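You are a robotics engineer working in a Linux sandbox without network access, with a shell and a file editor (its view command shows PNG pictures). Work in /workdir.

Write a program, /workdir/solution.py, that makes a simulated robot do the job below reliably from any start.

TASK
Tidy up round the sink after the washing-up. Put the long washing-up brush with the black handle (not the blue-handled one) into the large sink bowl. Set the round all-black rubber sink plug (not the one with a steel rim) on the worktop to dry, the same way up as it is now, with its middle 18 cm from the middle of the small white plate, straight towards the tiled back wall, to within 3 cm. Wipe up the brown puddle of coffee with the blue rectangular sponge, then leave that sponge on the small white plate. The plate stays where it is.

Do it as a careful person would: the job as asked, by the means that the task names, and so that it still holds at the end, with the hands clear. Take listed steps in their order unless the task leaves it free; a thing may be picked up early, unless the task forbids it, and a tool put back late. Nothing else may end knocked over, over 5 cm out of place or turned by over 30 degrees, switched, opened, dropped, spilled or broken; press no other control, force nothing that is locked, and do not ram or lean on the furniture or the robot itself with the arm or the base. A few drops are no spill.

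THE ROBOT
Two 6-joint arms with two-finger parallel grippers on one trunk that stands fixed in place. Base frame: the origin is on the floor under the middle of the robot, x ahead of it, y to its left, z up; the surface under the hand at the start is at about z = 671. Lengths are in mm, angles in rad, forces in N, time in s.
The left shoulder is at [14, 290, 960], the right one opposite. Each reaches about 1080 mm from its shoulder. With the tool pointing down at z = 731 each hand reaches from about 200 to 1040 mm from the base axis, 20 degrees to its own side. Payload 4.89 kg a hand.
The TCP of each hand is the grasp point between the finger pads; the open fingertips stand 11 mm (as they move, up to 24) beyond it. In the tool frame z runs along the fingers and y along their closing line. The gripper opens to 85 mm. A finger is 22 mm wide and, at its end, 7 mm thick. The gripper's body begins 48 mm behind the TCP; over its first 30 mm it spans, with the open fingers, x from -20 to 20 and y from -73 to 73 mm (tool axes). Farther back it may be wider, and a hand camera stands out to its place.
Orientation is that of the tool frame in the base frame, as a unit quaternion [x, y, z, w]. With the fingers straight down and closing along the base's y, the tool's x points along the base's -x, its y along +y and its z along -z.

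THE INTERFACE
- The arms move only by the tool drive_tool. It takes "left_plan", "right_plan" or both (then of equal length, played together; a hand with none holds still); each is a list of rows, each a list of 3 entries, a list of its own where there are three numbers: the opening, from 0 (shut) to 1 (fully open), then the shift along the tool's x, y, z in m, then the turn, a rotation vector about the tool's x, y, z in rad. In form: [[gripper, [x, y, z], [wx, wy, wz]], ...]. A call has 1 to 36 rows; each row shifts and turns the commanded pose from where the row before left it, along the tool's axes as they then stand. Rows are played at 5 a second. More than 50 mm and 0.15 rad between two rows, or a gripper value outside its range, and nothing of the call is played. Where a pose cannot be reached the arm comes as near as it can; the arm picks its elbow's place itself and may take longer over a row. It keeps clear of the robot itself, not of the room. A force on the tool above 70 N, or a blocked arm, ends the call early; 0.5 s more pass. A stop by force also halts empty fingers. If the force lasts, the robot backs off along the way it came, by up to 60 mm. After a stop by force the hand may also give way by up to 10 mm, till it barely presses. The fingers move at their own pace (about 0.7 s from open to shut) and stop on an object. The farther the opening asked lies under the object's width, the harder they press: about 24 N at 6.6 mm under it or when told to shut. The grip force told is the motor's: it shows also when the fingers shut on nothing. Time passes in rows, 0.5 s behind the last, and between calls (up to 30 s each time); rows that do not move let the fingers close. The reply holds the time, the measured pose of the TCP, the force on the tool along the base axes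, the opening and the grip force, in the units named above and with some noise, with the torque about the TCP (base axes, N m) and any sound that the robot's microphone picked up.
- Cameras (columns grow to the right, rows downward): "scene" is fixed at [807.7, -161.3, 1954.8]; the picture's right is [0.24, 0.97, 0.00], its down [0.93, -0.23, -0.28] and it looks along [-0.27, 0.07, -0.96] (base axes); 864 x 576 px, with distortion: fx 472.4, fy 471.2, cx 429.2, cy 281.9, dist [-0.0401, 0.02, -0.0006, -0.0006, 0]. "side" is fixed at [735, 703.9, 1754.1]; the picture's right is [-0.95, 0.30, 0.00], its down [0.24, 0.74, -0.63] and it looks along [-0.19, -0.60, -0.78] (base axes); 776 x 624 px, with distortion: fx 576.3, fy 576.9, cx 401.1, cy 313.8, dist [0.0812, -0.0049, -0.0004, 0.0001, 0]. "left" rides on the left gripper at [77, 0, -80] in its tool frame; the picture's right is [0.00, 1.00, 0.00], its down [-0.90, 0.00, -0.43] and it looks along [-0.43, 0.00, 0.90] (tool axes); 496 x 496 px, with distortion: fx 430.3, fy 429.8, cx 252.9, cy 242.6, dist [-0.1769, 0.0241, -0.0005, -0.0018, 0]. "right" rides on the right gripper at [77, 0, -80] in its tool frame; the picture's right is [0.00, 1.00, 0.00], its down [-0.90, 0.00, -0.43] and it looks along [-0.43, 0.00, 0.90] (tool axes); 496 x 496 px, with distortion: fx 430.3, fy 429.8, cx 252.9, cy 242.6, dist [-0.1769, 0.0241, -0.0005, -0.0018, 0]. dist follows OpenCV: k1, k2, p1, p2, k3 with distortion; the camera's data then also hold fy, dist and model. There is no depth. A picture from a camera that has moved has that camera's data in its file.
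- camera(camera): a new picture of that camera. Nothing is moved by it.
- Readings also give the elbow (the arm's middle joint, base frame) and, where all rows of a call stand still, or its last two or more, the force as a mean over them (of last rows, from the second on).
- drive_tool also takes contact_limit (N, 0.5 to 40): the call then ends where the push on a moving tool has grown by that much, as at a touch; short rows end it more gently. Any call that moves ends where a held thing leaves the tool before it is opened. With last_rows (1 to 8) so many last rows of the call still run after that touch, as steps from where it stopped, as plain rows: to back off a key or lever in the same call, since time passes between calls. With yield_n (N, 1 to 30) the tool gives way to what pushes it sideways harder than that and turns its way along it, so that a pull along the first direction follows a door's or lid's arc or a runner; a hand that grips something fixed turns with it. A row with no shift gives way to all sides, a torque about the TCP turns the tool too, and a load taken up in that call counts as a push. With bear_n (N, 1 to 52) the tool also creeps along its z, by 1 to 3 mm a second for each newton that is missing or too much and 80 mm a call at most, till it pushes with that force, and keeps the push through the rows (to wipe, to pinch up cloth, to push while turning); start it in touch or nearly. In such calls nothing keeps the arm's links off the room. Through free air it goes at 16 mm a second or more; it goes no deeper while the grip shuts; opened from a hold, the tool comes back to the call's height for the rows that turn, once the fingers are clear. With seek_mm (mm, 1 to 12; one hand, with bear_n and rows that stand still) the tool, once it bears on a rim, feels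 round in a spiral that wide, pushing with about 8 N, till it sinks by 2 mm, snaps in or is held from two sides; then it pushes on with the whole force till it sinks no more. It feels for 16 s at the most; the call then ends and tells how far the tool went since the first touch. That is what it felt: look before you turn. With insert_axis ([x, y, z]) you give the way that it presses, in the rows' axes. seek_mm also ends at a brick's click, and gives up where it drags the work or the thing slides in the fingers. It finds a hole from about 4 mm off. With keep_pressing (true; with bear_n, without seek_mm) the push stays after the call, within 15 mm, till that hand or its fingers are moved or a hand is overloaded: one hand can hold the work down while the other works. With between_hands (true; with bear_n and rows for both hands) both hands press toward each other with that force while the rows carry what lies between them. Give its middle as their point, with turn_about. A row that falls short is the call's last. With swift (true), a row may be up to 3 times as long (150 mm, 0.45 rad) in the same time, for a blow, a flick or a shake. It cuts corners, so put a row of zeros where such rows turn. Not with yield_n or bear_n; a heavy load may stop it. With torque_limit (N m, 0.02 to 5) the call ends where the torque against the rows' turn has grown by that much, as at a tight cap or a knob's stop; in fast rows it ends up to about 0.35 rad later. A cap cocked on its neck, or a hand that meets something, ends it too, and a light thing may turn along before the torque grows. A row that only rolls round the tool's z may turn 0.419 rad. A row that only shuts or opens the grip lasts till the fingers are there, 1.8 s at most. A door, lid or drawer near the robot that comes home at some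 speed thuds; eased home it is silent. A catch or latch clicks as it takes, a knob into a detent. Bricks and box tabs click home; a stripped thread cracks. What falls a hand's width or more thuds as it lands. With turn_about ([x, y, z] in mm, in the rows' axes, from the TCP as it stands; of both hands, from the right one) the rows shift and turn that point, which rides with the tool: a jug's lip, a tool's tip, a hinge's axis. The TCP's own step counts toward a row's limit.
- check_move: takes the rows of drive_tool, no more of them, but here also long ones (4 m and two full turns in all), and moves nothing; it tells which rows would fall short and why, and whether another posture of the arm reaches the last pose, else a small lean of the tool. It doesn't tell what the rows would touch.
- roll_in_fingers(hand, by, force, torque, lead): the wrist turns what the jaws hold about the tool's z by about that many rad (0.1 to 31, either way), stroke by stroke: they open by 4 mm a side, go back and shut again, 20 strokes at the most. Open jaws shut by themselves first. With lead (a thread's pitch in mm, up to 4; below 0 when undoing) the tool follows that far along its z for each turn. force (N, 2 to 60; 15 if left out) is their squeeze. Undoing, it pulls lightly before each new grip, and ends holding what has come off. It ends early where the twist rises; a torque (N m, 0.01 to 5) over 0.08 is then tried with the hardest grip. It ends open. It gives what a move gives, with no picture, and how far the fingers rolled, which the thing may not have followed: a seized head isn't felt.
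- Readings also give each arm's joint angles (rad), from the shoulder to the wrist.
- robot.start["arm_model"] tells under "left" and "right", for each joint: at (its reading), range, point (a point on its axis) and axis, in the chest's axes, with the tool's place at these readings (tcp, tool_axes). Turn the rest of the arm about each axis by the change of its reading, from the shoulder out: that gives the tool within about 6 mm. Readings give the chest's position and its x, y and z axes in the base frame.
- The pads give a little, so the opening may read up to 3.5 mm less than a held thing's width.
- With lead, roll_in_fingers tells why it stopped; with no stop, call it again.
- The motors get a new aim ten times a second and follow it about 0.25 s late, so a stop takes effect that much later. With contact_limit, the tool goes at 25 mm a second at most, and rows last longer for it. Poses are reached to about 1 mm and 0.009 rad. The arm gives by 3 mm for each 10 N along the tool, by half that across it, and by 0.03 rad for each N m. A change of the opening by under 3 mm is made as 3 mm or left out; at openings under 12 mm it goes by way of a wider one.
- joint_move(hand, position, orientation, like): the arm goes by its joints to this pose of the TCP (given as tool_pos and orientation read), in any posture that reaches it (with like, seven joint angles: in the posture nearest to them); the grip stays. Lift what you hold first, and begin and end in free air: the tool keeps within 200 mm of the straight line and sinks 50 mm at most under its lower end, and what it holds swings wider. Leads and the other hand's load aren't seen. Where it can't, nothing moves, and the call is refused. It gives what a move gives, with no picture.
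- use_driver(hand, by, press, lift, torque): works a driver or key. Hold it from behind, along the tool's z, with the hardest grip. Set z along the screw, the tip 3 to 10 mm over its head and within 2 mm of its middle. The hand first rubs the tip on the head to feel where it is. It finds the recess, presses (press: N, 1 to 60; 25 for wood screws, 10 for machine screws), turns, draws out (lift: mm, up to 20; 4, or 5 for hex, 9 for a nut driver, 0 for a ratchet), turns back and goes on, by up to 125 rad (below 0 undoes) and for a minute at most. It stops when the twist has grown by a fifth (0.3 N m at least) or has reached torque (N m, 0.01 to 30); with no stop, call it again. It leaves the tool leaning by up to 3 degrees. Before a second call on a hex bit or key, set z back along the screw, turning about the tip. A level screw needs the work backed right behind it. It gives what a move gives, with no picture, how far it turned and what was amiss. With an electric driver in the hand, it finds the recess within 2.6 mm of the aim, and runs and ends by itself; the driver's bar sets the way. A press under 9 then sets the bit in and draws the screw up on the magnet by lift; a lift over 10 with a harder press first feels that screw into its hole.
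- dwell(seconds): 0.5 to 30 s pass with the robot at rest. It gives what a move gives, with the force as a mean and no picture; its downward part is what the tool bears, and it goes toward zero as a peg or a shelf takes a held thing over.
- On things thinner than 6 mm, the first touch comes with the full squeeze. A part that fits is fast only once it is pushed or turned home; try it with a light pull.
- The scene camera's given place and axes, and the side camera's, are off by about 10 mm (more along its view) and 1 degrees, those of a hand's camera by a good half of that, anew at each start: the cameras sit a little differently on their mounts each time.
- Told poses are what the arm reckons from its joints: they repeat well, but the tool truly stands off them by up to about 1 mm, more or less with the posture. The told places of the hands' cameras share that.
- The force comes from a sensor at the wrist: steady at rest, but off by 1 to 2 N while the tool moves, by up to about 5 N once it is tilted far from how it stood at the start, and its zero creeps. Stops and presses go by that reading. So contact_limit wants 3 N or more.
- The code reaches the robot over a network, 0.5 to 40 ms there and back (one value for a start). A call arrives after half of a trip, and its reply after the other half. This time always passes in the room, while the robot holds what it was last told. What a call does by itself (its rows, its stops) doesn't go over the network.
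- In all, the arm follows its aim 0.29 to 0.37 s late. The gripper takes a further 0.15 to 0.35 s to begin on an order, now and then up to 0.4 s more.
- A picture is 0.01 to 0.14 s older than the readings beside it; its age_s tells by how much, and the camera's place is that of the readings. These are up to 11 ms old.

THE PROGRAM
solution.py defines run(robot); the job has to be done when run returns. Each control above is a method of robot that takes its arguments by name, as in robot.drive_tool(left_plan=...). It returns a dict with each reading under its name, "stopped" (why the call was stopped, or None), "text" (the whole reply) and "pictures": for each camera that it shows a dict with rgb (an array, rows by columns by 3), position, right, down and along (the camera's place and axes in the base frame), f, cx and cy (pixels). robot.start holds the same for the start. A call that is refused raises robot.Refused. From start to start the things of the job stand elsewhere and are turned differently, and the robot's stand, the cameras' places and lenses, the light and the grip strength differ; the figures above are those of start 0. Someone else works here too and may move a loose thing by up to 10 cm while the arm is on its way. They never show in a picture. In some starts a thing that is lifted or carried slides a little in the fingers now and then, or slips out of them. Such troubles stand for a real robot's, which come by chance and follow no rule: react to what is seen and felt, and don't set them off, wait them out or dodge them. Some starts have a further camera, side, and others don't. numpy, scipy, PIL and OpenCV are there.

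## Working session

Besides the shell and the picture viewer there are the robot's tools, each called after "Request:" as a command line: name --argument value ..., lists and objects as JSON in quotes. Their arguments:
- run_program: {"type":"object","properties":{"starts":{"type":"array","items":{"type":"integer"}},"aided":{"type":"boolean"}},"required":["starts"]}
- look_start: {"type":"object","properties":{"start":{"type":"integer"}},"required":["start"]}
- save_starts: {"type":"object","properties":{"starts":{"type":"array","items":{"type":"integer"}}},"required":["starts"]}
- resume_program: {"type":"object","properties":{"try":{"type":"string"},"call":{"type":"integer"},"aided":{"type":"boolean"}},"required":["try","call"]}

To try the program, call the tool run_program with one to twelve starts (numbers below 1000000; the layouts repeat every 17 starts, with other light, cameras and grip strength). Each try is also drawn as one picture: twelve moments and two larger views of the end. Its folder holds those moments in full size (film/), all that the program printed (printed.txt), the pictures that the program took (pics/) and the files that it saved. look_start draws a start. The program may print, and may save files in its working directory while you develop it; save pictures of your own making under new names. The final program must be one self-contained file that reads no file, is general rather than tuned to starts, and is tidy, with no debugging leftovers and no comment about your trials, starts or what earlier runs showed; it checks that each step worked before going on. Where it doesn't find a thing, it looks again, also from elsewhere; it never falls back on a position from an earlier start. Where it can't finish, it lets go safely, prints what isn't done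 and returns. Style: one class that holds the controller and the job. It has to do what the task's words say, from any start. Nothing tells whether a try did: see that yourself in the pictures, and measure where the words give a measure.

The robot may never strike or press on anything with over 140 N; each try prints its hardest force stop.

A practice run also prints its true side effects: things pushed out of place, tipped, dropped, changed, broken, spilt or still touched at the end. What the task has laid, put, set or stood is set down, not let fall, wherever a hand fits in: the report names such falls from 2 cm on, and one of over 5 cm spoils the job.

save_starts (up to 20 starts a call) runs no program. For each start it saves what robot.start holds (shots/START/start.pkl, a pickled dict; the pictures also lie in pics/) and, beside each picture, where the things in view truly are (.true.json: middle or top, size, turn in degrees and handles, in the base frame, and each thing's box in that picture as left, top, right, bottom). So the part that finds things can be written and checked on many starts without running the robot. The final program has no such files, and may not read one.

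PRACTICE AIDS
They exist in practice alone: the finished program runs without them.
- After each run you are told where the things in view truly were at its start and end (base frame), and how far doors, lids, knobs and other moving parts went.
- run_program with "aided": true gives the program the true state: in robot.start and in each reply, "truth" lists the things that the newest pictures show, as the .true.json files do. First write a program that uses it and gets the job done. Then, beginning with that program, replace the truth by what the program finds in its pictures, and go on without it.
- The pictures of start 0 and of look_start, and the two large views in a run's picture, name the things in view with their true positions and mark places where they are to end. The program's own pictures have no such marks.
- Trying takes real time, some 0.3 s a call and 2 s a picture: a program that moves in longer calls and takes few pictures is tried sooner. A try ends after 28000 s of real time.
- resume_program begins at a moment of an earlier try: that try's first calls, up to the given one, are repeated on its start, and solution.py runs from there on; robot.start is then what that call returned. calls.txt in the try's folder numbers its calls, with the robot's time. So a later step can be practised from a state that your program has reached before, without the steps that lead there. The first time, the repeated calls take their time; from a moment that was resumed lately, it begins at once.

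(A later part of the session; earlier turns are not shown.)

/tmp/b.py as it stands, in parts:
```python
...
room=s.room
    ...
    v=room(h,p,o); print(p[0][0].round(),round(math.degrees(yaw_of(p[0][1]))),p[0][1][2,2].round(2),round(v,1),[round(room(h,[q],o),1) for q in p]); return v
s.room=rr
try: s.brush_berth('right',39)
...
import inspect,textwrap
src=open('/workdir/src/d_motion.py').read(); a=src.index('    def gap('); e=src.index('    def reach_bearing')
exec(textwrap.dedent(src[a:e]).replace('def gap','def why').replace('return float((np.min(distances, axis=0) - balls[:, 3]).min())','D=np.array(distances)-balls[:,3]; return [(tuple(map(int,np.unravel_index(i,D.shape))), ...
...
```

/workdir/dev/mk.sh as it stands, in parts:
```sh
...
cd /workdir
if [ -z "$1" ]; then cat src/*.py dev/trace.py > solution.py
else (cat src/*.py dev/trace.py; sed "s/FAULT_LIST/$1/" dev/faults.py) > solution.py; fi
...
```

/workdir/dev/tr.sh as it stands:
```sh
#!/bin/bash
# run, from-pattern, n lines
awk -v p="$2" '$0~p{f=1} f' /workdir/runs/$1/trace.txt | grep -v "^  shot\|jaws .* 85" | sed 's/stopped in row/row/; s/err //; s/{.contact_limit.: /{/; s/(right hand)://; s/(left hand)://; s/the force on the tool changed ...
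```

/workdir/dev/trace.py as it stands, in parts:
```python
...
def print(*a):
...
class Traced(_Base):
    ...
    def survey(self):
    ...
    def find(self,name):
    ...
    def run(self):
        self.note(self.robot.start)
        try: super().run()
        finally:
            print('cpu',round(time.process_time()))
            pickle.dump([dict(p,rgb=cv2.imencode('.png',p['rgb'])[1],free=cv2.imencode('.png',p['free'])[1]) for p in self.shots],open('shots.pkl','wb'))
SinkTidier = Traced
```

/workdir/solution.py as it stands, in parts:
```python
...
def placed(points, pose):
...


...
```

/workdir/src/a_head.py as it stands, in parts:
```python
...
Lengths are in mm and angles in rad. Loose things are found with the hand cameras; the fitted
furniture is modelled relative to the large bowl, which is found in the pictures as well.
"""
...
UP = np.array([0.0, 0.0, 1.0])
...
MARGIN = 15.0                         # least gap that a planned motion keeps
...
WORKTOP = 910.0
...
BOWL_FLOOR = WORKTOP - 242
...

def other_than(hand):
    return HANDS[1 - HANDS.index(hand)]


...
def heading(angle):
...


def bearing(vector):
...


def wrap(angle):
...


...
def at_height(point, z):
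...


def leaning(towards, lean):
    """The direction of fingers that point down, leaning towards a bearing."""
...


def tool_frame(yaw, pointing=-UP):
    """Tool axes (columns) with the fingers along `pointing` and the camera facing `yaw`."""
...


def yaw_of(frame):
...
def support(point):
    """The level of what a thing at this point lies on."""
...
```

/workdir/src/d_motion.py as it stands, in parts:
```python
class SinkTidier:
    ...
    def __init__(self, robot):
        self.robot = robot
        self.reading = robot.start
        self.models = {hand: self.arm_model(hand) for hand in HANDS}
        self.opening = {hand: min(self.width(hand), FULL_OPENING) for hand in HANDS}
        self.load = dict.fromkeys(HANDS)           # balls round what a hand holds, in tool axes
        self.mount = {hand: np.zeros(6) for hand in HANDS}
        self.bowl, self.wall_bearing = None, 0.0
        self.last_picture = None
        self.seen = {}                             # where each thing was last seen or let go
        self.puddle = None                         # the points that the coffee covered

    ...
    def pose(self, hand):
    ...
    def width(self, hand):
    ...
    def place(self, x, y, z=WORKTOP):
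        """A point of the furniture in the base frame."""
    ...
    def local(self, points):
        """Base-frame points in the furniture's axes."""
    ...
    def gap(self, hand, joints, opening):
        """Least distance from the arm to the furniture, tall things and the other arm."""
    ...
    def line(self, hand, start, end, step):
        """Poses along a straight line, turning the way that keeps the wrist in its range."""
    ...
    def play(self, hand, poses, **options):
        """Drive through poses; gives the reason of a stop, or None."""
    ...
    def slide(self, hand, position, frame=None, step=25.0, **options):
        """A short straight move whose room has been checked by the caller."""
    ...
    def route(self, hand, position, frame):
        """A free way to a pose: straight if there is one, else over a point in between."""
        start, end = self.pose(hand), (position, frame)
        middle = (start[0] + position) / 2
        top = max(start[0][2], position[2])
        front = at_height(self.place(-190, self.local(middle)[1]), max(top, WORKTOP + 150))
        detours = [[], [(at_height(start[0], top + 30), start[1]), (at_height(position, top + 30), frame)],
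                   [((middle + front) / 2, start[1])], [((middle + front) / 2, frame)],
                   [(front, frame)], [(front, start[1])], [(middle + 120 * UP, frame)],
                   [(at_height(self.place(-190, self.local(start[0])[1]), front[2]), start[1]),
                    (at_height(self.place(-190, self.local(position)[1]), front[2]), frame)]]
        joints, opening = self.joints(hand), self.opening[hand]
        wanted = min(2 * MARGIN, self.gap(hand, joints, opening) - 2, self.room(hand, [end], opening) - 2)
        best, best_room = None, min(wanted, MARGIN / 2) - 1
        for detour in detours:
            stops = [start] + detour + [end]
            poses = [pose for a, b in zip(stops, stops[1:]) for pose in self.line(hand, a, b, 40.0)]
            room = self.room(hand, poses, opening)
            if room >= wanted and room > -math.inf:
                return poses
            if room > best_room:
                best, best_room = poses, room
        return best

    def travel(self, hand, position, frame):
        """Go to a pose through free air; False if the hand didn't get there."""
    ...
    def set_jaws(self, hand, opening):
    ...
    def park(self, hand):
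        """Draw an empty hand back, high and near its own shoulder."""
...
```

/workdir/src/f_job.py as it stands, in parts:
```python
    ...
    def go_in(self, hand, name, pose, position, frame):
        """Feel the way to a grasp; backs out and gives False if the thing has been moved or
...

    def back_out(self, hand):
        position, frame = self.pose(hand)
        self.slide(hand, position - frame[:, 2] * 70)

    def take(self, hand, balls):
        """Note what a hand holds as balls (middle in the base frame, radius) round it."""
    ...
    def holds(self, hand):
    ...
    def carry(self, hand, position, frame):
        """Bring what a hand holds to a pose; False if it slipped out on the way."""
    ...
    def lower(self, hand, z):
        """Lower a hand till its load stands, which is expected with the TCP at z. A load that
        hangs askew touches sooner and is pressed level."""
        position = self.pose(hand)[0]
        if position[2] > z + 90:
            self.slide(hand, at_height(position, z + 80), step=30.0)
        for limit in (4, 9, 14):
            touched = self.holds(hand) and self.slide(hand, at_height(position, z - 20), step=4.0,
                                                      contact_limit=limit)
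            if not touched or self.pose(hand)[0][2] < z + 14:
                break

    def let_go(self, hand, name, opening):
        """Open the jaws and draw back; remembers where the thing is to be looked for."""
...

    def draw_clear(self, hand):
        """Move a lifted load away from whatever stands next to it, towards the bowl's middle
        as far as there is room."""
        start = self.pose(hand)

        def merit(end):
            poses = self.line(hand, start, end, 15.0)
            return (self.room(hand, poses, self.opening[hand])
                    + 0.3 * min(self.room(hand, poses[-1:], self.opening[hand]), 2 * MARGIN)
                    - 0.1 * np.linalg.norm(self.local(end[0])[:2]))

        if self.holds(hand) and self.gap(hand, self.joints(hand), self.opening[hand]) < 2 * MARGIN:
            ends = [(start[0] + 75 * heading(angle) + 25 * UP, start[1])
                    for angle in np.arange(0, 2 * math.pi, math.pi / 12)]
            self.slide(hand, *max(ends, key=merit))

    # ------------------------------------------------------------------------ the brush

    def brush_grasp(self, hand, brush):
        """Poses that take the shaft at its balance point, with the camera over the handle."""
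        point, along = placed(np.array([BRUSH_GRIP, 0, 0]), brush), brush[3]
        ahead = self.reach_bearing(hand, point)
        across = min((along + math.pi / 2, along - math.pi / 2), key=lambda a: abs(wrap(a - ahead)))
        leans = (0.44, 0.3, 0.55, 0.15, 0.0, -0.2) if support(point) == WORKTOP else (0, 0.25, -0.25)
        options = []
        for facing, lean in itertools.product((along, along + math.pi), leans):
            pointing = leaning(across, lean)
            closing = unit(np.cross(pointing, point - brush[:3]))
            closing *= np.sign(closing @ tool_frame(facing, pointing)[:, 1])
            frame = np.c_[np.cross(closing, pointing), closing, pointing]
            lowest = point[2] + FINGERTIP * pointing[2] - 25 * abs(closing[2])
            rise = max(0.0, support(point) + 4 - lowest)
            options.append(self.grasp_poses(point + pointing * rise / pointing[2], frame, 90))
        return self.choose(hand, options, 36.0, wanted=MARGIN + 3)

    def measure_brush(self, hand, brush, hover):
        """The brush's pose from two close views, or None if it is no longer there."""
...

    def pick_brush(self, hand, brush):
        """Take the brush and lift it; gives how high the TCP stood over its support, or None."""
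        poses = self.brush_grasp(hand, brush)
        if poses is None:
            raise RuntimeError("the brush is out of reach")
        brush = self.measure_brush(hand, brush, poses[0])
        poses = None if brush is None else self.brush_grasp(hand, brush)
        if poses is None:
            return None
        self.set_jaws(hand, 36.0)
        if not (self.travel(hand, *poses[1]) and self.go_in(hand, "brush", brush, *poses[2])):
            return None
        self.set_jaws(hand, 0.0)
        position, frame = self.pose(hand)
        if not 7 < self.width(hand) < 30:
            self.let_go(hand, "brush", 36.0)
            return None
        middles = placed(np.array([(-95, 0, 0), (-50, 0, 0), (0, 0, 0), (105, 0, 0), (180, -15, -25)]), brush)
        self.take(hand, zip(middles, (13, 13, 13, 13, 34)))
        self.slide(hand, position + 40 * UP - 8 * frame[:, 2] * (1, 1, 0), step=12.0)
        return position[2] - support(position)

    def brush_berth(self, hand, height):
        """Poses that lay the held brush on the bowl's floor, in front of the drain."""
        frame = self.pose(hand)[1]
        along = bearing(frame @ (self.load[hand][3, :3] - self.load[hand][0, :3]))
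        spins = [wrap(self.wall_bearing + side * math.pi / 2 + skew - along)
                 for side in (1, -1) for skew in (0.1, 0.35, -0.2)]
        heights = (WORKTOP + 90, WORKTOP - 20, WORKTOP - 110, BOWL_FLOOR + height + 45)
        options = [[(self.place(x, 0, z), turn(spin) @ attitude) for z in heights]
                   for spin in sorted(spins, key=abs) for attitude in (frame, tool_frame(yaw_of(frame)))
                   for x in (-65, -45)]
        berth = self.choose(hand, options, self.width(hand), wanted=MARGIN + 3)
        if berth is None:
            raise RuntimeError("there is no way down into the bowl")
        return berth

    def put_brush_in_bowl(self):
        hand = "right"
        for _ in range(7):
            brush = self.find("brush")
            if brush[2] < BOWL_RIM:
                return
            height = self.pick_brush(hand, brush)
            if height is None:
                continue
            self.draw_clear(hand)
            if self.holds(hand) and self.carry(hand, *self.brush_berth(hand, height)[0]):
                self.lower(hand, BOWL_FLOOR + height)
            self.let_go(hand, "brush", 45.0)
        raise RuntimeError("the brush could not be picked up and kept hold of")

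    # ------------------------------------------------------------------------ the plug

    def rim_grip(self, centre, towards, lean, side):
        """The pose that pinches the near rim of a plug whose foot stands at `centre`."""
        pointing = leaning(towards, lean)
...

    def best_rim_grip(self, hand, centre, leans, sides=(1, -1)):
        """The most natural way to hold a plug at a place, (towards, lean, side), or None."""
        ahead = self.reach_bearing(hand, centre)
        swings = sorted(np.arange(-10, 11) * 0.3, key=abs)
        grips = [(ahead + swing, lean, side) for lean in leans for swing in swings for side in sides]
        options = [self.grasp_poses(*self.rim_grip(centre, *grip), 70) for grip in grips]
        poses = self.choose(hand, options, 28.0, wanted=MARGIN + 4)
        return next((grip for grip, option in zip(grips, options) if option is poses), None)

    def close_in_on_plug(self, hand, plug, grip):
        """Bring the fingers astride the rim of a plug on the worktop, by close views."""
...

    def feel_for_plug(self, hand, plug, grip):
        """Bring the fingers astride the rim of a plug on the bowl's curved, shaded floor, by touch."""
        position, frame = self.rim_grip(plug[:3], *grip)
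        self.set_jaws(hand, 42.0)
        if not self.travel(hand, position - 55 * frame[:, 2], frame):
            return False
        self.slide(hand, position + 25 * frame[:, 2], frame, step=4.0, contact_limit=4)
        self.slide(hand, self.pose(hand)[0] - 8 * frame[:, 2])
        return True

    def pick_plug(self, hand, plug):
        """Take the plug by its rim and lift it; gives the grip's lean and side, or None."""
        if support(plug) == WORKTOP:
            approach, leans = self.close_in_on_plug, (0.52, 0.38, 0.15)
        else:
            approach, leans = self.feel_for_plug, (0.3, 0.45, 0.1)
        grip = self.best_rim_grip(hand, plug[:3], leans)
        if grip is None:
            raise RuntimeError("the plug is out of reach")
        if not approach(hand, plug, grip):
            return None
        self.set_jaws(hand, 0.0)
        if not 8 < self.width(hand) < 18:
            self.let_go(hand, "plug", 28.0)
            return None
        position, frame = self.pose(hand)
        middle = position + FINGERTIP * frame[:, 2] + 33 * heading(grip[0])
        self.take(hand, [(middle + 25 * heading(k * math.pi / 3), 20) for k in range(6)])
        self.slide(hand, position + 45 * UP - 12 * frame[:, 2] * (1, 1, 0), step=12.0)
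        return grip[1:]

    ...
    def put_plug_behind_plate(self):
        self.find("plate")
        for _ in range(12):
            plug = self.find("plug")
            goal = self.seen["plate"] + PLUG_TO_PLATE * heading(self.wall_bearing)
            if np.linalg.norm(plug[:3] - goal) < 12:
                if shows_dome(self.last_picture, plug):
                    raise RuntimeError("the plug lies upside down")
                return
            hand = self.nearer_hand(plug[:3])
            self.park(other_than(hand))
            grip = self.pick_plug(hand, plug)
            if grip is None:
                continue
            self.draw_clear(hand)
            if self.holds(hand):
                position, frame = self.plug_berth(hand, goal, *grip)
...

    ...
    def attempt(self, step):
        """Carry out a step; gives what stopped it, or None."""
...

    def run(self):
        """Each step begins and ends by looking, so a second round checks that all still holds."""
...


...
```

```bash
cd /workdir; dev/tr.sh 011_start18 "INJECTED drop ..put_plug" 200 | grep -E "INJ|TRUTH rub|jaws right 0|STOP" | head -24; echo; dev/tr.sh 012_start17 "INJECTED drop ..put_plug" 200 | grep -E "INJ|TRUTH rub|jaws right 0|STOP" | head -16;  echo; dev/tr.sh 012_start20 "INJECTED drop ..put_plug" 300 | grep -E "INJ|TRUTH rub|jaws .* 0.0 ->|STOP|FOUND" | head -22
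```

```text
 INJECTED drop ('put_plug', 0.3227969179428541) [ 730. -86. 1003.]
 TRUTH rubber stopper [573.0, -105.0, 683.0] -158.0 6 [664.0, 702.0] t 112.8
 jaws right 0.0 -> 8.8 24.7
 jaws right 0.0 -> 9.1 24.7
 TRUTH rubber stopper [582.0, -109.0, 733.0] -166.0 16 [703.0, 763.0] t 172.4
 TRUTH rubber stopper [600.0, -181.0, 752.0] -165.0 12 [726.0, 779.0] t 174.7
 177.5 r n=60 to [579 185 987] [ -50.8 -407.4 -6.9] yaw 139 w 0.0 19.8 F [0.7, 1.2, -1.4] gap 40 STOP row 6 the held thing left the tool; the commande
 TRUTH rubber stopper [532.0, -286.0, 691.0] -75.0 22 [656.0, 726.0] t 177.5
 TRUTH rubber stopper [570.0, -277.0, 679.0] 179.0 3 [662.0, 695.0] t 186.7
 jaws right 0.0 -> 14.0 24.6
 TRUTH rubber stopper [573.0, -269.0, 729.0] 177.0 13 [702.0, 756.0] t 198.8
 TRUTH rubber stopper [611.0, 222.0, 968.0] -11.0 8 [946.0, 990.0] t 208.5
 211.7 r n=17 to [581 187 925] [ 0.3 0.1 24.4] yaw 140 w 11.9 24.4 F [0.6, 1.6, 1.5] gap -2 {4} STOP row 13 force
 TRUTH rubber stopper [611.0, 222.0, 927.0] -11.0 8 [905.0, 949.0] t 211.7
 241.7 l n=17 to [499 12 917] [ 0.2 -0.1 25.9] yaw -90 w 43.8 5.8 F [0.1, 0.2, 2.6] gap 4 {4} STOP row 13 force
 264.1 l n=17 to [428 220 923] [ 0.6 -0.3 26.1] yaw -90 w 43.8 5.4 F [0.3, 0.1, 1.6] gap 4 {4} STOP row 13 force

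 INJECTED drop ('put_plug', 0.06647948607415799) [ 682. -241. 1020.]
 128.8 r n=53 to [ 530 -217 681] [ 8.1 -16.3 58.5] yaw -157 w 41.4 0.1 F [1.0, -0.5, 0.1] gap 43 {4} STOP row 15 force
 jaws right 0.0 -> 0.0 23.8
 149.3 r n=21 to [ 542 -214 677] [ 7.3 -7.3 33.5] yaw -140 w 42.5 0.2 F [1.9, 0.4, 0.5] gap 35 {4} STOP row 14 force
 jaws right 0.0 -> 14.1 29.7
 TRUTH rubber stopper [518.0, -201.0, 739.0] -131.0 27 [704.0, 773.0] t 153.2
 TRUTH rubber stopper [624.0, 229.0, 967.0] 147.0 27 [933.0, 1001.0] t 165.4
 168.2 r n=17 to [604 191 926] [ 0.4 0.5 32.3] yaw 138 w 13.7 29.9 F [0.9, 0.0, 0.4] gap 7 {4} STOP row 11 force
 TRUTH rubber stopper [624.0, 229.0, 934.0] 147.0 27 [900.0, 968.0] t 168.2
 TRUTH rubber stopper [616.0, 233.0, 924.0] 156.0 0 [910.0, 938.0] t 170.7
 TRUTH rubber stopper [611.0, 235.0, 970.0] 157.0 1 [955.0, 985.0] t 192.1
 TRUTH rubber stopper [632.0, 221.0, 970.0] 157.0 1 [955.0, 985.0] t 193.2
 196.6 l n=17 to [589 235 922] [-0.1 0.4 19.3] yaw 71 w 14.1 29.8 F [0.2, -0.9, -0.1] gap -9 {4} STOP row 14 force
 TRUTH rubber stopper [632.0, 221.0, 925.0] 157.0 2 [909.0, 940.0] t 196.6
 224.7 l n=17 to [450 -40 917] [ 0.6 -0.4 27.6] yaw -89 w 44.0 5.3 F [0.2, 0.2, 1.4] gap 7 {4} STOP row 13 force
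 247.2 l n=17 to [451 220 923] [ 0.5 -0.3 26.8] yaw -89 w 44.0 5.3 F [0.0, -0.5, 1.8] gap 6 {4} STOP row 13 force

 INJECTED drop ('put_plug', 0.3025516562276641) [ 545. 0. 1031.]
 TRUTH rubber stopper [506.0, -391.0, 685.0] -159.0 17 [657.0, 713.0] t 112.1
 FOUND plug [ 504.93 -393.15 659. -0. -0. ]
 137.3 r n=21 to [ 510 -361 671] [ 4.4 14.9 53.9] yaw -10 w 42.5 0.1 F [-0.7, 0.0, 0.5] gap 46 {4} STOP row 9 force
 jaws right 0.0 -> 0.0 23.2
 FOUND plug [ 503.2 -393.14 663.36 -0. -0. ]
 153.2 r n=20 to [ 509 -361 675] [ 3.2 13.4 49. ] yaw -10 w 42.2 0.0 F [-0.7, -0.2, 0.8] gap 44 {4} STOP row 9 force
 jaws right 0.0 -> 0.0 23.4
 FOUND plug [ 503.29 -393.06 662.63 -0. -0. ]
 169.1 r n=21 to [ 509 -361 675] [ 2.6 15.6 50.2] yaw -10 w 42.2 0.1 F [0.1, -0.4, 0.8] gap 43 {4} STOP row 10 force
 jaws right 0.0 -> 0.0 22.7
 FOUND plug [ 503.49 -393.14 663.31 -0. -0. ]
 185.4 r n=21 to [ 509 -361 675] [ 3. 15.1 49.5] yaw -10 w 42.5 0.1 F [-1.2, 0.3, 1.1] gap 44 {4} STOP row 10 force
 jaws right 0.0 -> 0.0 23.2
 FOUND plug [ 503.4 -393.3 663.04 -0. -0. ]
 201.5 r n=21 to [ 509 -361 675] [ 3.5 15. 49.5] yaw -10 w 41.4 0.2 F [-0.5, 0.1, 0.8] gap 43 {4} STOP row 10 force
 jaws right 0.0 -> 0.0 21.3
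 FOUND plug [ 503.74 -393.4 662.31 -0. -0. ]
 218.6 r n=21 to [ 509 -361 674] [ 3.3 14.8 50.4] yaw -10 w 42.5 0.2 F [-0.3, 0.0, 0.1] gap 43 {4} STOP row 10 force
 jaws right 0.0 -> 0.0 21.7
 FOUND plug [ 503.3 -393.24 664.09 -0. -0. ]
 234.5 r n=20 to [ 509 -361 676] [ 2.7 14. 48.4] yaw -10 w 42.2 0.1 F [-0.8, -0.1, 0.7] gap 42 {4} STOP row 10 force
```

```bash
cd /workdir; python - <<'E'
def sub(f,a,b):
    s=open(f).read(); assert s.count(a)==1,(f,a,s.count(a)); open(f,'w').write(s.replace(a,b))
F='src/f_job.py'
sub('src/d_motion.py','''        joints, opening = self.joints(hand), self.opening[hand]
        wanted''','''        detours += [[(start[0] + 60 * heading(k * math.pi / 4) + rise * UP, start[1])]
                    for rise in (0, -20) for k in range(8)]
        joints, opening = self.joints(hand), self.opening[hand]
        wanted''')
sub('src/d_motion.py','''        self.puddle = None ''','''        self.brush_laid = False                    # set down by hand, not fallen
        self.puddle = None ''')
s=open(F).read()
a=s.index('    def draw_clear('); b=s.index('    # ------------------------------------------------------------------------ the brush')
s=s[:a]+'''    def draw_clear(self, hand):
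        """Move a lifted load away from whatever stands next to it, to where the way on to the
        bowl's middle is open."""
        start, opening = self.pose(hand), self.opening[hand]

        def merit(end):
            onward = [end] + self.line(hand, end, (self.place(0, 0, end[0][2]), end[1]), 50.0)
            return (self.room(hand, self.line(hand, start, end, 15.0), opening)
                    + 0.6 * min(self.room(hand, onward, opening), 2 * MARGIN)
                    - 0.1 * np.linalg.norm(self.local(end[0])[:2]))

        if self.holds(hand) and self.gap(hand, self.joints(hand), opening) < 2 * MARGIN:
            inward = bearing(self.bowl - start[0])
            ends = [(start[0] + 75 * heading(inward + swing) + 25 * UP, start[1])
                    for swing in np.linspace(-1.75, 1.75, 15)]
            self.slide(hand, *max(ends, key=merit))

'''+s[b:]
a=s.index('    def back_out(')
s=s[:a]+'''    def feel_in(self, hand, position, frame, opening, ease):
        """Go to a grasp on the bowl's curved, shaded floor by touch: with the jaws wide open down
        till they meet something, then back by `ease`."""
        self.set_jaws(hand, opening)
        if not self.travel(hand, position - 55 * frame[:, 2], frame):
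            return False
        self.slide(hand, position + 25 * frame[:, 2], frame, step=4.0, contact_limit=4)
        self.slide(hand, self.pose(hand)[0] - ease * frame[:, 2])
        return True

'''+s[a:]
s=s.replace('''        leans = (0.44, 0.3, 0.55, 0.15, 0.0, -0.2) if support(point) == WORKTOP else (0, 0.25, -0.25)
''','''        leans = (0.44, 0.3, 0.55, 0.15, 0.0, -0.2) if support(point) == WORKTOP else BOWL_LEANS
''')
a=s.index('    def pick_brush('); b=s.index('    def brush_berth(')
s=s[:a]+'''    def pick_brush(self, hand, brush):
        """Take the brush and lift it; gives how high the TCP stood over its support, or None."""
        if support(brush) == BOWL_FLOOR:
            brush = np.r_[at_height(brush, BOWL_FLOOR + 15), brush[3], 0]
        poses = self.brush_grasp(hand, brush)
        if poses is None:
            raise RuntimeError("the brush is out of reach")
        if support(brush) == BOWL_FLOOR:
            astride = self.feel_in(hand, *poses[2], 44.0, 3)
        else:
            brush = self.measure_brush(hand, brush, poses[0])
            poses = None if brush is None else self.brush_grasp(hand, brush)
            self.set_jaws(hand, 36.0)
            astride = poses and self.travel(hand, *poses[1]) and self.go_in(hand, "brush", brush, *poses[2])
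        if not astride:
            return None
        self.set_jaws(hand, 0.0)
        position, frame = self.pose(hand)
        if not 7 < self.width(hand) < 30:
            self.let_go(hand, "brush", 36.0)
            return None
        middles = placed(np.array([(-95, 0, 0), (-50, 0, 0), (0, 0, 0), (105, 0, 0), (180, -15, -25)]), brush)
        self.take(hand, zip(middles, (13, 13, 13, 13, 34)))
        self.slide(hand, position + 40 * UP - 8 * frame[:, 2] * (1, 1, 0), step=12.0)
        return position[2] - support(position)

'''+s[b:]
a=s.index('    def put_brush_in_bowl('); b=s.index('    # ------------------------------------------------------------------------ the plug')
s=s[:a]+'''    def put_brush_in_bowl(self):
        """A brush that slipped into the bowl is taken up again and set down."""
        hand = "right"
        for _ in range(9):
            brush = self.find("brush")
            if support(brush) == BOWL_FLOOR and self.brush_laid:
                return
            height = self.pick_brush(hand, brush)
            if height is None:
                continue
            self.draw_clear(hand)
            if support(brush) == WORKTOP and self.holds(hand):
                self.carry(hand, *self.brush_berth(hand, height)[0])
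            self.lower(hand, BOWL_FLOOR + height)
            self.brush_laid = self.holds(hand)
            self.let_go(hand, "brush", 45.0)
        raise RuntimeError("the brush could not be picked up and kept hold of")

'''+s[b:]
s=s.replace('''        if position[2] > z + 90:
''','''        if self.holds(hand) and position[2] > z + 90:
''')
a=s.index('    def feel_for_plug('); b=s.index('    def pick_plug(')
s=s[:a]+s[b:]
a=s.index('    def pick_plug('); b=s.index('        self.set_jaws(hand, 0.0)\n        if not 8 <')
s=s[:a]+'''    def pick_plug(self, hand, plug, swing):
        """Take the plug by its rim and lift it; gives the grip's lean and side, or None. In the
        bowl, `swing` sets the side to come from."""
        if support(plug) == WORKTOP:
            grip = self.best_rim_grip(hand, plug[:3], (0.52, 0.38, 0.15))
            astride = grip and self.close_in_on_plug(hand, plug, grip)
        else:
            grip = self.best_rim_grip(hand, plug[:3], (0.35, 0.5, 0.15), preferred=swing)
            astride = grip and self.feel_in(hand, *self.rim_grip(plug[:3], *grip), 42.0, 6)
        if grip is None:
            raise RuntimeError("the plug is out of reach")
        if not astride:
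            return None
'''+s[b:]
s=s.replace('def best_rim_grip(self, hand, centre, leans, sides=(1, -1)):','def best_rim_grip(self, hand, centre, leans, sides=(1, -1), preferred=0.0):')
s=s.replace('swings = sorted(np.arange(-10, 11) * 0.3, key=abs)','swings = sorted(np.arange(-10, 11) * 0.3, key=lambda swing: abs(wrap(swing - preferred)))')
s=s.replace('''        for _ in range(12):
            plug = self.find("plug")''','''        for attempt in range(12):
            plug = self.find("plug")''').replace('grip = self.pick_plug(hand, plug)','grip = self.pick_plug(hand, plug, 2.4 * attempt)')
open(F,'w').write(s)
sub('src/a_head.py','''

def other_than''','''BOWL_LEANS = (0.0, 0.2, -0.2, 0.4, -0.4, 0.6, -0.6)


def other_than''')
sub('dev/trace.py','''    def run(self):''','''    def attempt(self,step):
        r=super().attempt(step)
        if r: print('  TROUBLE',step.__name__,r)
        return r
    def run(self):''')
E
cat > dev/drops.py <<'E'


import random
_B3 = SinkTidier
class Drops(_B3):
    """Repeated drops of one thing over the bowl, each followed by the normal recovery."""
    def drop(self, hand, to, frame):
        poses = self.route(hand, to, frame)
        if poses is None: poses=[self.pose(hand)]*3
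        n = max(1, round(self.rnd.uniform(0.15, 0.9) * len(poses)))
        if n > 2: self.play(hand, poses[:n - 2])
        self.opening[hand] = 30.0
        self.play(hand, poses[max(0, n - 2):n + 1])
        self.reading = self.robot.dwell(seconds=2.0)
        print('  INJECTED drop', self.pose(hand)[0].round())
    def rounds(self):
        self.rnd = rnd = random.Random(int(np.asarray(self.robot.start['pictures']['scene']['rgb']).sum()))
        self.survey(); hand='right'
        if WHAT == 'brush':
            for k in range(COUNT):
                for _ in range(4):
                    h = self.pick_brush(hand, self.find('brush'))
                    if h: break
                self.draw_clear(hand)
                f = tool_frame(yaw_of(self.pose(hand)[1]))
                if k: self.travel(hand, self.place(0,0,800), tool_frame(1.8)); self.travel(hand, self.place(150, 20, 1010), tool_frame(1.8)); f=tool_frame(1.8)
                self.drop(hand, self.place(-65,0,1000), f); self.let_go(hand,'brush',45.); self.brush_laid=False
                t0=self.reading['clock']; r=self.attempt(self.put_brush_in_bowl)
                print('RESULT',k,r,round(self.reading['clock']-t0))
                if r: break
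        else:
            self.put_brush_in_bowl(); self.find('plate')
            for k in range(COUNT):
                self.park('left')
                for _ in range(4):
                    g = self.pick_plug(hand, self.find('plug') , 0)
                    if g: break
                    self.park('left')
                self.draw_clear(hand)
                if k: self.travel(hand, self.place(160,30,1012), tool_frame(0.8,leaning(-0.75,0.52)))
                self.drop(hand, self.place(60,200,1005), tool_frame(1.5,leaning(-0.05,0.52))); self.let_go(hand,'plug',28.)
                self.seen['plate']=self.place(-130,380); find=self.find; self.find=lambda n: None if n=='plate' else find(n)
                t0=self.reading['clock']; r=self.attempt(self.put_plug_behind_plate); self.find=find
                print('RESULT',k,r,round(self.reading['clock']-t0))
                if r: break
    def run(self):
        try: self.attempt(self.rounds)
        finally: pickle.dump([dict(p,rgb=cv2.imencode('.png',p['rgb'])[1],free=cv2.imencode('.png',p['free'])[1]) for p in self.shots],open('shots.pkl','wb'))
SinkTidier = Drops
E
cat > dev/mkd.sh <<'E'
#!/bin/bash
cd /workdir; (cat src/*.py dev/trace.py; echo "WHAT='$1'; COUNT=$2"; cat dev/drops.py) > solution.py; python -c "import ast;ast.parse(open('solution.py').read())"
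E
chmod +x dev/mkd.sh; sed -i 's/^s.room=rr$/pass/' /tmp/b.py; python /tmp/b.py | grep -v WHY | head -4; dev/mkd.sh brush 8
```

```text
[ 0.35221 -0.04363  1.49348  1.44985  1.57027  0.35238] [[-2.96706 -1.65806  0.03491 -1.15192 -2.96706 -3.05433]
 [ 2.96706  1.95477  2.86234  4.76475  2.96706  3.05433]] [ 0.11228948  0.63594587  1.27872543  2.45517183  1.46313914 -1.66376838]
gap 13.798936083848588
False
```

Request:
run_program --starts '[17,18,19,32]' --aided true

```text
start 17: the program ran to its end; ended at 245 s after 118 calls; force stops 0; side effects: none; picture: runs/015_start17/film.png
truly, at the start (base frame, mm): dish brush middle [883.0, -188.0, 937.0], turned -90.0 degrees; large sink bowl top [550.0, -316.0, 667.0], turned -90.0 degrees; rubber stopper middle [895.0, -389.0, 924.0], turned -90.0 degrees; left worktop top [550.0, 320.0, 910.0], turned -90.0 degrees; blue sponge middle [380.0, 0.0, 923.0]; side plate top [451.0, 221.0, 916.0], turned -90.0 degrees; side plate middle [451.0, 221.0, 920.0], turned -90.0 degrees; tap spout middle [765.0, -543.0, 1259.0], turned to 0.0 degrees (shut -42.0, open 42.0); lid middle [814.0, -36.0, 1039.0], turned -50.0 degrees; tap lever middle [844.0, -594.0, 1027.0], turned to 0.0 degrees (shut 0.0, open 28.0); tap heat control middle [845.0, -588.0, 997.0], turned to 0.0 degrees (shut 0.0, open 60.0); rinse aid bottle middle [814.0, -36.0, 977.0], turned -50.0 degrees
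truly, at the end (base frame, mm): dish brush middle [582.0, -348.0, 678.0], turned -110.0 degrees; large sink bowl top [550.0, -316.0, 667.0], turned -90.0 degrees; rubber stopper middle [894.0, -389.0, 924.0], turned -89.0 degrees; left worktop top [550.0, 320.0, 910.0], turned -90.0 degrees; blue sponge middle [380.0, 0.0, 923.0]; side plate top [451.0, 221.0, 916.0], turned -90.0 degrees; tap spout middle [765.0, -543.0, 1259.0], turned to 0.0 degrees (shut -42.0, open 42.0); side plate middle [451.0, 221.0, 920.0], turned -90.0 degrees; tap lever middle [844.0, -594.0, 1027.0], turned to 0.0 degrees (shut 0.0, open 28.0); tap heat control middle [845.0, -588.0, 997.0], turned to 0.0 degrees (shut 0.0, open 60.0); hand towel middle [321.0, -345.0, 677.0], its own corners [[324.0, -240.0, 585.0], [330.0, -450.0, 585.0], [312.0, -450.0, 564.0], [319.0, -241.0, 563.0]], 5% lying open
truly, parts that move: tap spout turns from -42 (shut) to 42 (open) degrees: 0 at the start, 0 to 0 on the way, 0 at the end; tap lever turns from 0 (shut) to 28 (open) degrees: 0 at the start, 0 to 0 on the way, 0 at the end; tap heat control turns from 0 (shut) to 60 (open) degrees: 0 at the start, 0 to 0 on the way, 0 at the end; top drawer slides from 0 (shut) to 477 (open) mm: 0 at the start, 0 to 0 on the way, 0 at the end; left sink cupboard door turns from 0 (shut) to 108 (open) degrees: 0 at the start, 0 to 0 on the way, 0 at the end

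start 18: the program ran to its end; ended at 142 s after 72 calls; force stops 0; side effects: none; picture: runs/015_start18/film.png
truly, at the start (base frame, mm): dish brush middle [933.0, -138.0, 937.0], turned -90.0 degrees; large sink bowl top [600.0, -266.0, 667.0], turned -90.0 degrees; rubber stopper middle [945.0, -339.0, 924.0], turned -90.0 degrees; left worktop top [600.0, 370.0, 910.0], turned -90.0 degrees; blue sponge middle [430.0, 50.0, 923.0]; side plate top [428.0, 221.0, 916.0], turned -90.0 degrees; side plate middle [428.0, 221.0, 920.0], turned -90.0 degrees; tap spout middle [815.0, -493.0, 1259.0], turned to 0.0 degrees (shut -42.0, open 42.0); lid middle [864.0, 14.0, 1039.0], turned -50.0 degrees
truly, at the end (base frame, mm): dish brush middle [722.0, -310.0, 681.0], turned -127.0 degrees; large sink bowl top [600.0, -266.0, 667.0], turned -90.0 degrees; rubber stopper middle [945.0, -339.0, 924.0], turned -90.0 degrees; left worktop top [600.0, 370.0, 910.0], turned -90.0 degrees; blue sponge middle [430.0, 50.0, 923.0]; side plate top [428.0, 221.0, 916.0], turned -90.0 degrees; lid middle [864.0, 14.0, 1038.0], turned -50.0 degrees; rinse aid bottle middle [864.0, 14.0, 976.0], turned -50.0 degrees; tap spout middle [815.0, -493.0, 1259.0], turned to 0.0 degrees (shut -42.0, open 42.0); straw brush middle [957.0, -127.0, 913.0], turned -87.0 degrees; brush dish middle [921.0, -20.0, 922.0], turned -90.0 degrees; side plate middle [428.0, 221.0, 920.0], turned -90.0 degrees; tap heat control middle [895.0, -538.0, 997.0], turned to 0.0 degrees (shut 0.0, open 60.0); tap lever middle [894.0, -544.0, 1027.0], turned to 0.0 degrees (shut 0.0, open 28.0); pan brush middle [974.0, -70.0, 922.0], turned -89.0 degrees; strainer basket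 middle [742.0, -272.0, 635.0], turned -83.0 degrees
truly, parts that move: tap spout turns from -42 (shut) to 42 (open) degrees: 0 at the start, 0 to 0 on the way, 0 at the end; tap lever turns from 0 (shut) to 28 (open) degrees: 0 at the start, 0 to 0 on the way, 0 at the end; tap heat control turns from 0 (shut) to 60 (open) degrees: 0 at the start, 0 to 0 on the way, 0 at the end

start 19: the program ran to its end; ended at 493 s after 230 calls; force stops 0; side effects: none; picture: runs/015_start19/film.png
truly, at the start (base frame, mm): dish brush middle [833.0, -138.0, 937.0], turned -90.0 degrees; large sink bowl top [500.0, -266.0, 667.0], turned -90.0 degrees; rubber stopper middle [845.0, -339.0, 924.0], turned -90.0 degrees; left worktop top [500.0, 370.0, 910.0], turned -90.0 degrees; blue sponge middle [330.0, 50.0, 923.0]; side plate top [435.0, 317.0, 916.0], turned -90.0 degrees; side plate middle [435.0, 317.0, 920.0], turned -90.0 degrees; lid middle [764.0, 14.0, 1039.0], turned -50.0 degrees; tap spout middle [715.0, -493.0, 1259.0], turned to 0.0 degrees (shut -42.0, open 42.0); rinse aid bottle middle [764.0, 14.0, 977.0], turned -50.0 degrees; kitchen roll middle [810.0, 570.0, 1025.0], turned -90.0 degrees; brush dish middle [821.0, -20.0, 922.0], turned -90.0 degrees; tap lever middle [794.0, -544.0, 1027.0], turned to 0.0 degrees (shut 0.0, open 28.0); tap heat control middle [795.0, -538.0, 997.0], turned to 0.0 degrees (shut 0.0, open 60.0); straw brush middle [857.0, -127.0, 913.0], turned -87.0 degrees
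truly, at the end (base frame, mm): dish brush middle [556.0, -302.0, 678.0], turned -88.0 degrees; large sink bowl top [500.0, -266.0, 667.0], turned -90.0 degrees; rubber stopper middle [845.0, -339.0, 924.0], turned -90.0 degrees; left worktop top [500.0, 370.0, 910.0], turned -90.0 degrees; blue sponge middle [330.0, 50.0, 923.0]; side plate top [435.0, 317.0, 916.0], turned -90.0 degrees; side plate middle [435.0, 317.0, 920.0], turned -90.0 degrees; lid middle [764.0, 14.0, 1038.0], turned -50.0 degrees; tap spout middle [715.0, -493.0, 1259.0], turned to 0.0 degrees (shut -42.0, open 42.0); rinse aid bottle middle [764.0, 14.0, 976.0], turned -50.0 degrees; straw brush middle [857.0, -127.0, 913.0], turned -87.0 degrees; tap heat control middle [795.0, -538.0, 997.0], turned to 0.0 degrees (shut 0.0, open 60.0); tap lever middle [794.0, -544.0, 1027.0], turned to 0.0 degrees (shut 0.0, open 28.0); brush dish middle [821.0, -20.0, 922.0], turned -90.0 degrees; hand towel middle [271.0, -295.0, 677.0], its own corners [[274.0, -190.0, 585.0], [280.0, -400.0, 585.0], [262.0, -400.0, 564.0], [269.0, -191.0, 563.0]], 5% lying open; strainer basket middle [650.0, -279.0, 636.0], turned -86.0 degrees
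truly, parts that move: tap spout turns from -42 (shut) to 42 (open) degrees: 0 at the start, 0 to 0 on the way, 0 at the end; tap lever turns from 0 (shut) to 28 (open) degrees: 0 at the start, 0 to 0 on the way, 0 at the end; tap heat control turns from 0 (shut) to 60 (open) degrees: 0 at the start, 0 to 0 on the way, 0 at the end

start 32: the program ran to its end; ended at 204 s after 103 calls; force stops 0; side effects: none; picture: runs/015_start32/film.png
truly, at the start (base frame, mm): dish brush middle [883.0, -88.0, 937.0], turned -90.0 degrees; large sink bowl top [550.0, -216.0, 667.0], turned -90.0 degrees; rubber stopper middle [895.0, -289.0, 924.0], turned -90.0 degrees; left worktop top [550.0, 420.0, 910.0], turned -90.0 degrees; blue sponge middle [380.0, 100.0, 923.0]; side plate top [508.0, 480.0, 916.0], turned -90.0 degrees; side plate middle [508.0, 480.0, 920.0], turned -90.0 degrees; lid middle [814.0, 64.0, 1039.0], turned -50.0 degrees; tap spout middle [765.0, -442.0, 1259.0], turned to 0.0 degrees (shut -42.0, open 42.0)
truly, at the end (base frame, mm): dish brush middle [619.0, -284.0, 680.0], turned -23.0 degrees; large sink bowl top [550.0, -216.0, 667.0], turned -90.0 degrees; rubber stopper middle [895.0, -289.0, 924.0], turned -89.0 degrees; left worktop top [550.0, 420.0, 910.0], turned -90.0 degrees; blue sponge middle [380.0, 100.0, 923.0]; side plate top [508.0, 480.0, 916.0], turned -90.0 degrees; lid middle [814.0, 64.0, 1038.0], turned -50.0 degrees; rinse aid bottle middle [814.0, 64.0, 976.0], turned -50.0 degrees; straw brush middle [907.0, -76.0, 913.0], turned -87.0 degrees; brush dish middle [871.0, 31.0, 922.0], turned -90.0 degrees; pan brush middle [924.0, -20.0, 922.0], turned -89.0 degrees; tap spout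 middle [765.0, -442.0, 1259.0], turned to 0.0 degrees (shut -42.0, open 42.0); tap heat control middle [846.0, -488.0, 997.0], turned to 0.0 degrees (shut 0.0, open 60.0); tap lever middle [844.0, -494.0, 1027.0], turned to 0.0 degrees (shut 0.0, open 28.0); side plate middle [508.0, 480.0, 920.0], turned -90.0 degrees; strainer basket middle [699.0, -223.0, 635.0], turned -79.0 degrees
truly, parts that move: tap spout turns from -42 (shut) to 42 (open) degrees: 0 at the start, 0 to 0 on the way, 0 at the end; top drawer slides from 0 (shut) to 477 (open) mm: 0 at the start, 0 to 0 on the way, 0 at the end; tap lever turns from 0 (shut) to 28 (open) degrees: 0 at the start, 0 to 0 on the way, 0 at the end; tap heat control turns from 0 (shut) to 60 (open) degrees: 0 at the start, 0 to 0 on the way, 0 at the end; left sink cupboard door turns from 0 (shut) to 108 (open) degrees: 0 at the start, 0 to 0 on the way, 0 at the end
```

```bash
cd /workdir; ls; ls src dev; wc -l src/*.py; grep -E "RESULT|TROUBLE|INJECTED" runs/015_*/trace.txt
```

```text
dev
pics
runs
shots
solution.py
src
start0
dev:
C0.pkl
aided.py
brief.py
calib.py
drops.py
explore1.py
explore2.py
explore3.py
explore4.py
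faults.py
kin.py
lib.py
load.py
m0.png
m1.png
m2.png
m_brush.png
m_plate.png
m_plug.png
m_sponge.png
mk.sh
mkd.sh
mont.py
summ.py
tr.sh
trace.py
z.png
z2.png

src:
a_head.py
b_image.py
c1_room.py
c2_things.py
d_motion.py
e_look.py
f_job.py
  120 src/a_head.py
   86 src/b_image.py
   93 src/c1_room.py
  213 src/c2_things.py
  242 src/d_motion.py
  125 src/e_look.py
  419 src/f_job.py
 1298 total
runs/015_start17/trace.txt:  INJECTED drop [ 713. -280. 1007.]
runs/015_start17/trace.txt:RESULT 0 None 38
runs/015_start17/trace.txt:  INJECTED drop [ 707. -260. 1006.]
runs/015_start17/trace.txt:RESULT 1 None 35
runs/015_start17/trace.txt:  INJECTED drop [ 744. -247. 1009.]
runs/015_start17/trace.txt:RESULT 2 None 35
runs/015_start17/trace.txt:  TROUBLE rounds the brush is out of reach
runs/015_start18/trace.txt:  INJECTED drop [ 727. -236. 1006.]
runs/015_start18/trace.txt:RESULT 0 None 36
runs/015_start18/trace.txt:  INJECTED drop [ 691. -243. 1003.]
runs/015_start18/trace.txt:  TROUBLE put_brush_in_bowl the brush is out of reach
runs/015_start18/trace.txt:RESULT 1 the brush is out of reach 6
runs/015_start19/trace.txt:  INJECTED drop [ 620. -232. 1007.]
runs/015_start19/trace.txt:RESULT 0 None 36
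runs/015_start19/trace.txt:  INJECTED drop [ 652. -211. 1007.]
runs/015_start19/trace.txt:RESULT 1 None 36
runs/015_start19/trace.txt:  INJECTED drop [ 622. -222. 1004.]
runs/015_start19/trace.txt:RESULT 2 None 35
runs/015_start19/trace.txt:  INJECTED drop [ 585. -236. 1004.]
runs/015_start19/trace.txt:RESULT 3 None 38
runs/015_start19/trace.txt:  INJECTED drop [ 622. -222. 1005.]
runs/015_start19/trace.txt:RESULT 4 None 37
runs/015_start19/trace.txt:  INJECTED drop [ 589. -246. 1004.]
runs/015_start19/trace.txt:RESULT 5 None 35
runs/015_start19/trace.txt:  INJECTED drop [ 551. -255. 1002.]
runs/015_start19/trace.txt:  TROUBLE put_brush_in_bowl the brush is out of reach
runs/015_start19/trace.txt:RESULT 6 the brush is out of reach 6
runs/015_start32/trace.txt:  INJECTED drop [ 636. -168. 1029.]
runs/015_start32/trace.txt:RESULT 0 None 36
runs/015_start32/trace.txt:  INJECTED drop [ 636. -187. 1004.]
runs/015_start32/trace.txt:RESULT 1 None 35
runs/015_start32/trace.txt:  INJECTED drop [ 751. -167. 1007.]
runs/015_start32/trace.txt:  TROUBLE put_brush_in_bowl the brush is out of reach
runs/015_start32/trace.txt:RESULT 2 the brush is out of reach 6
```

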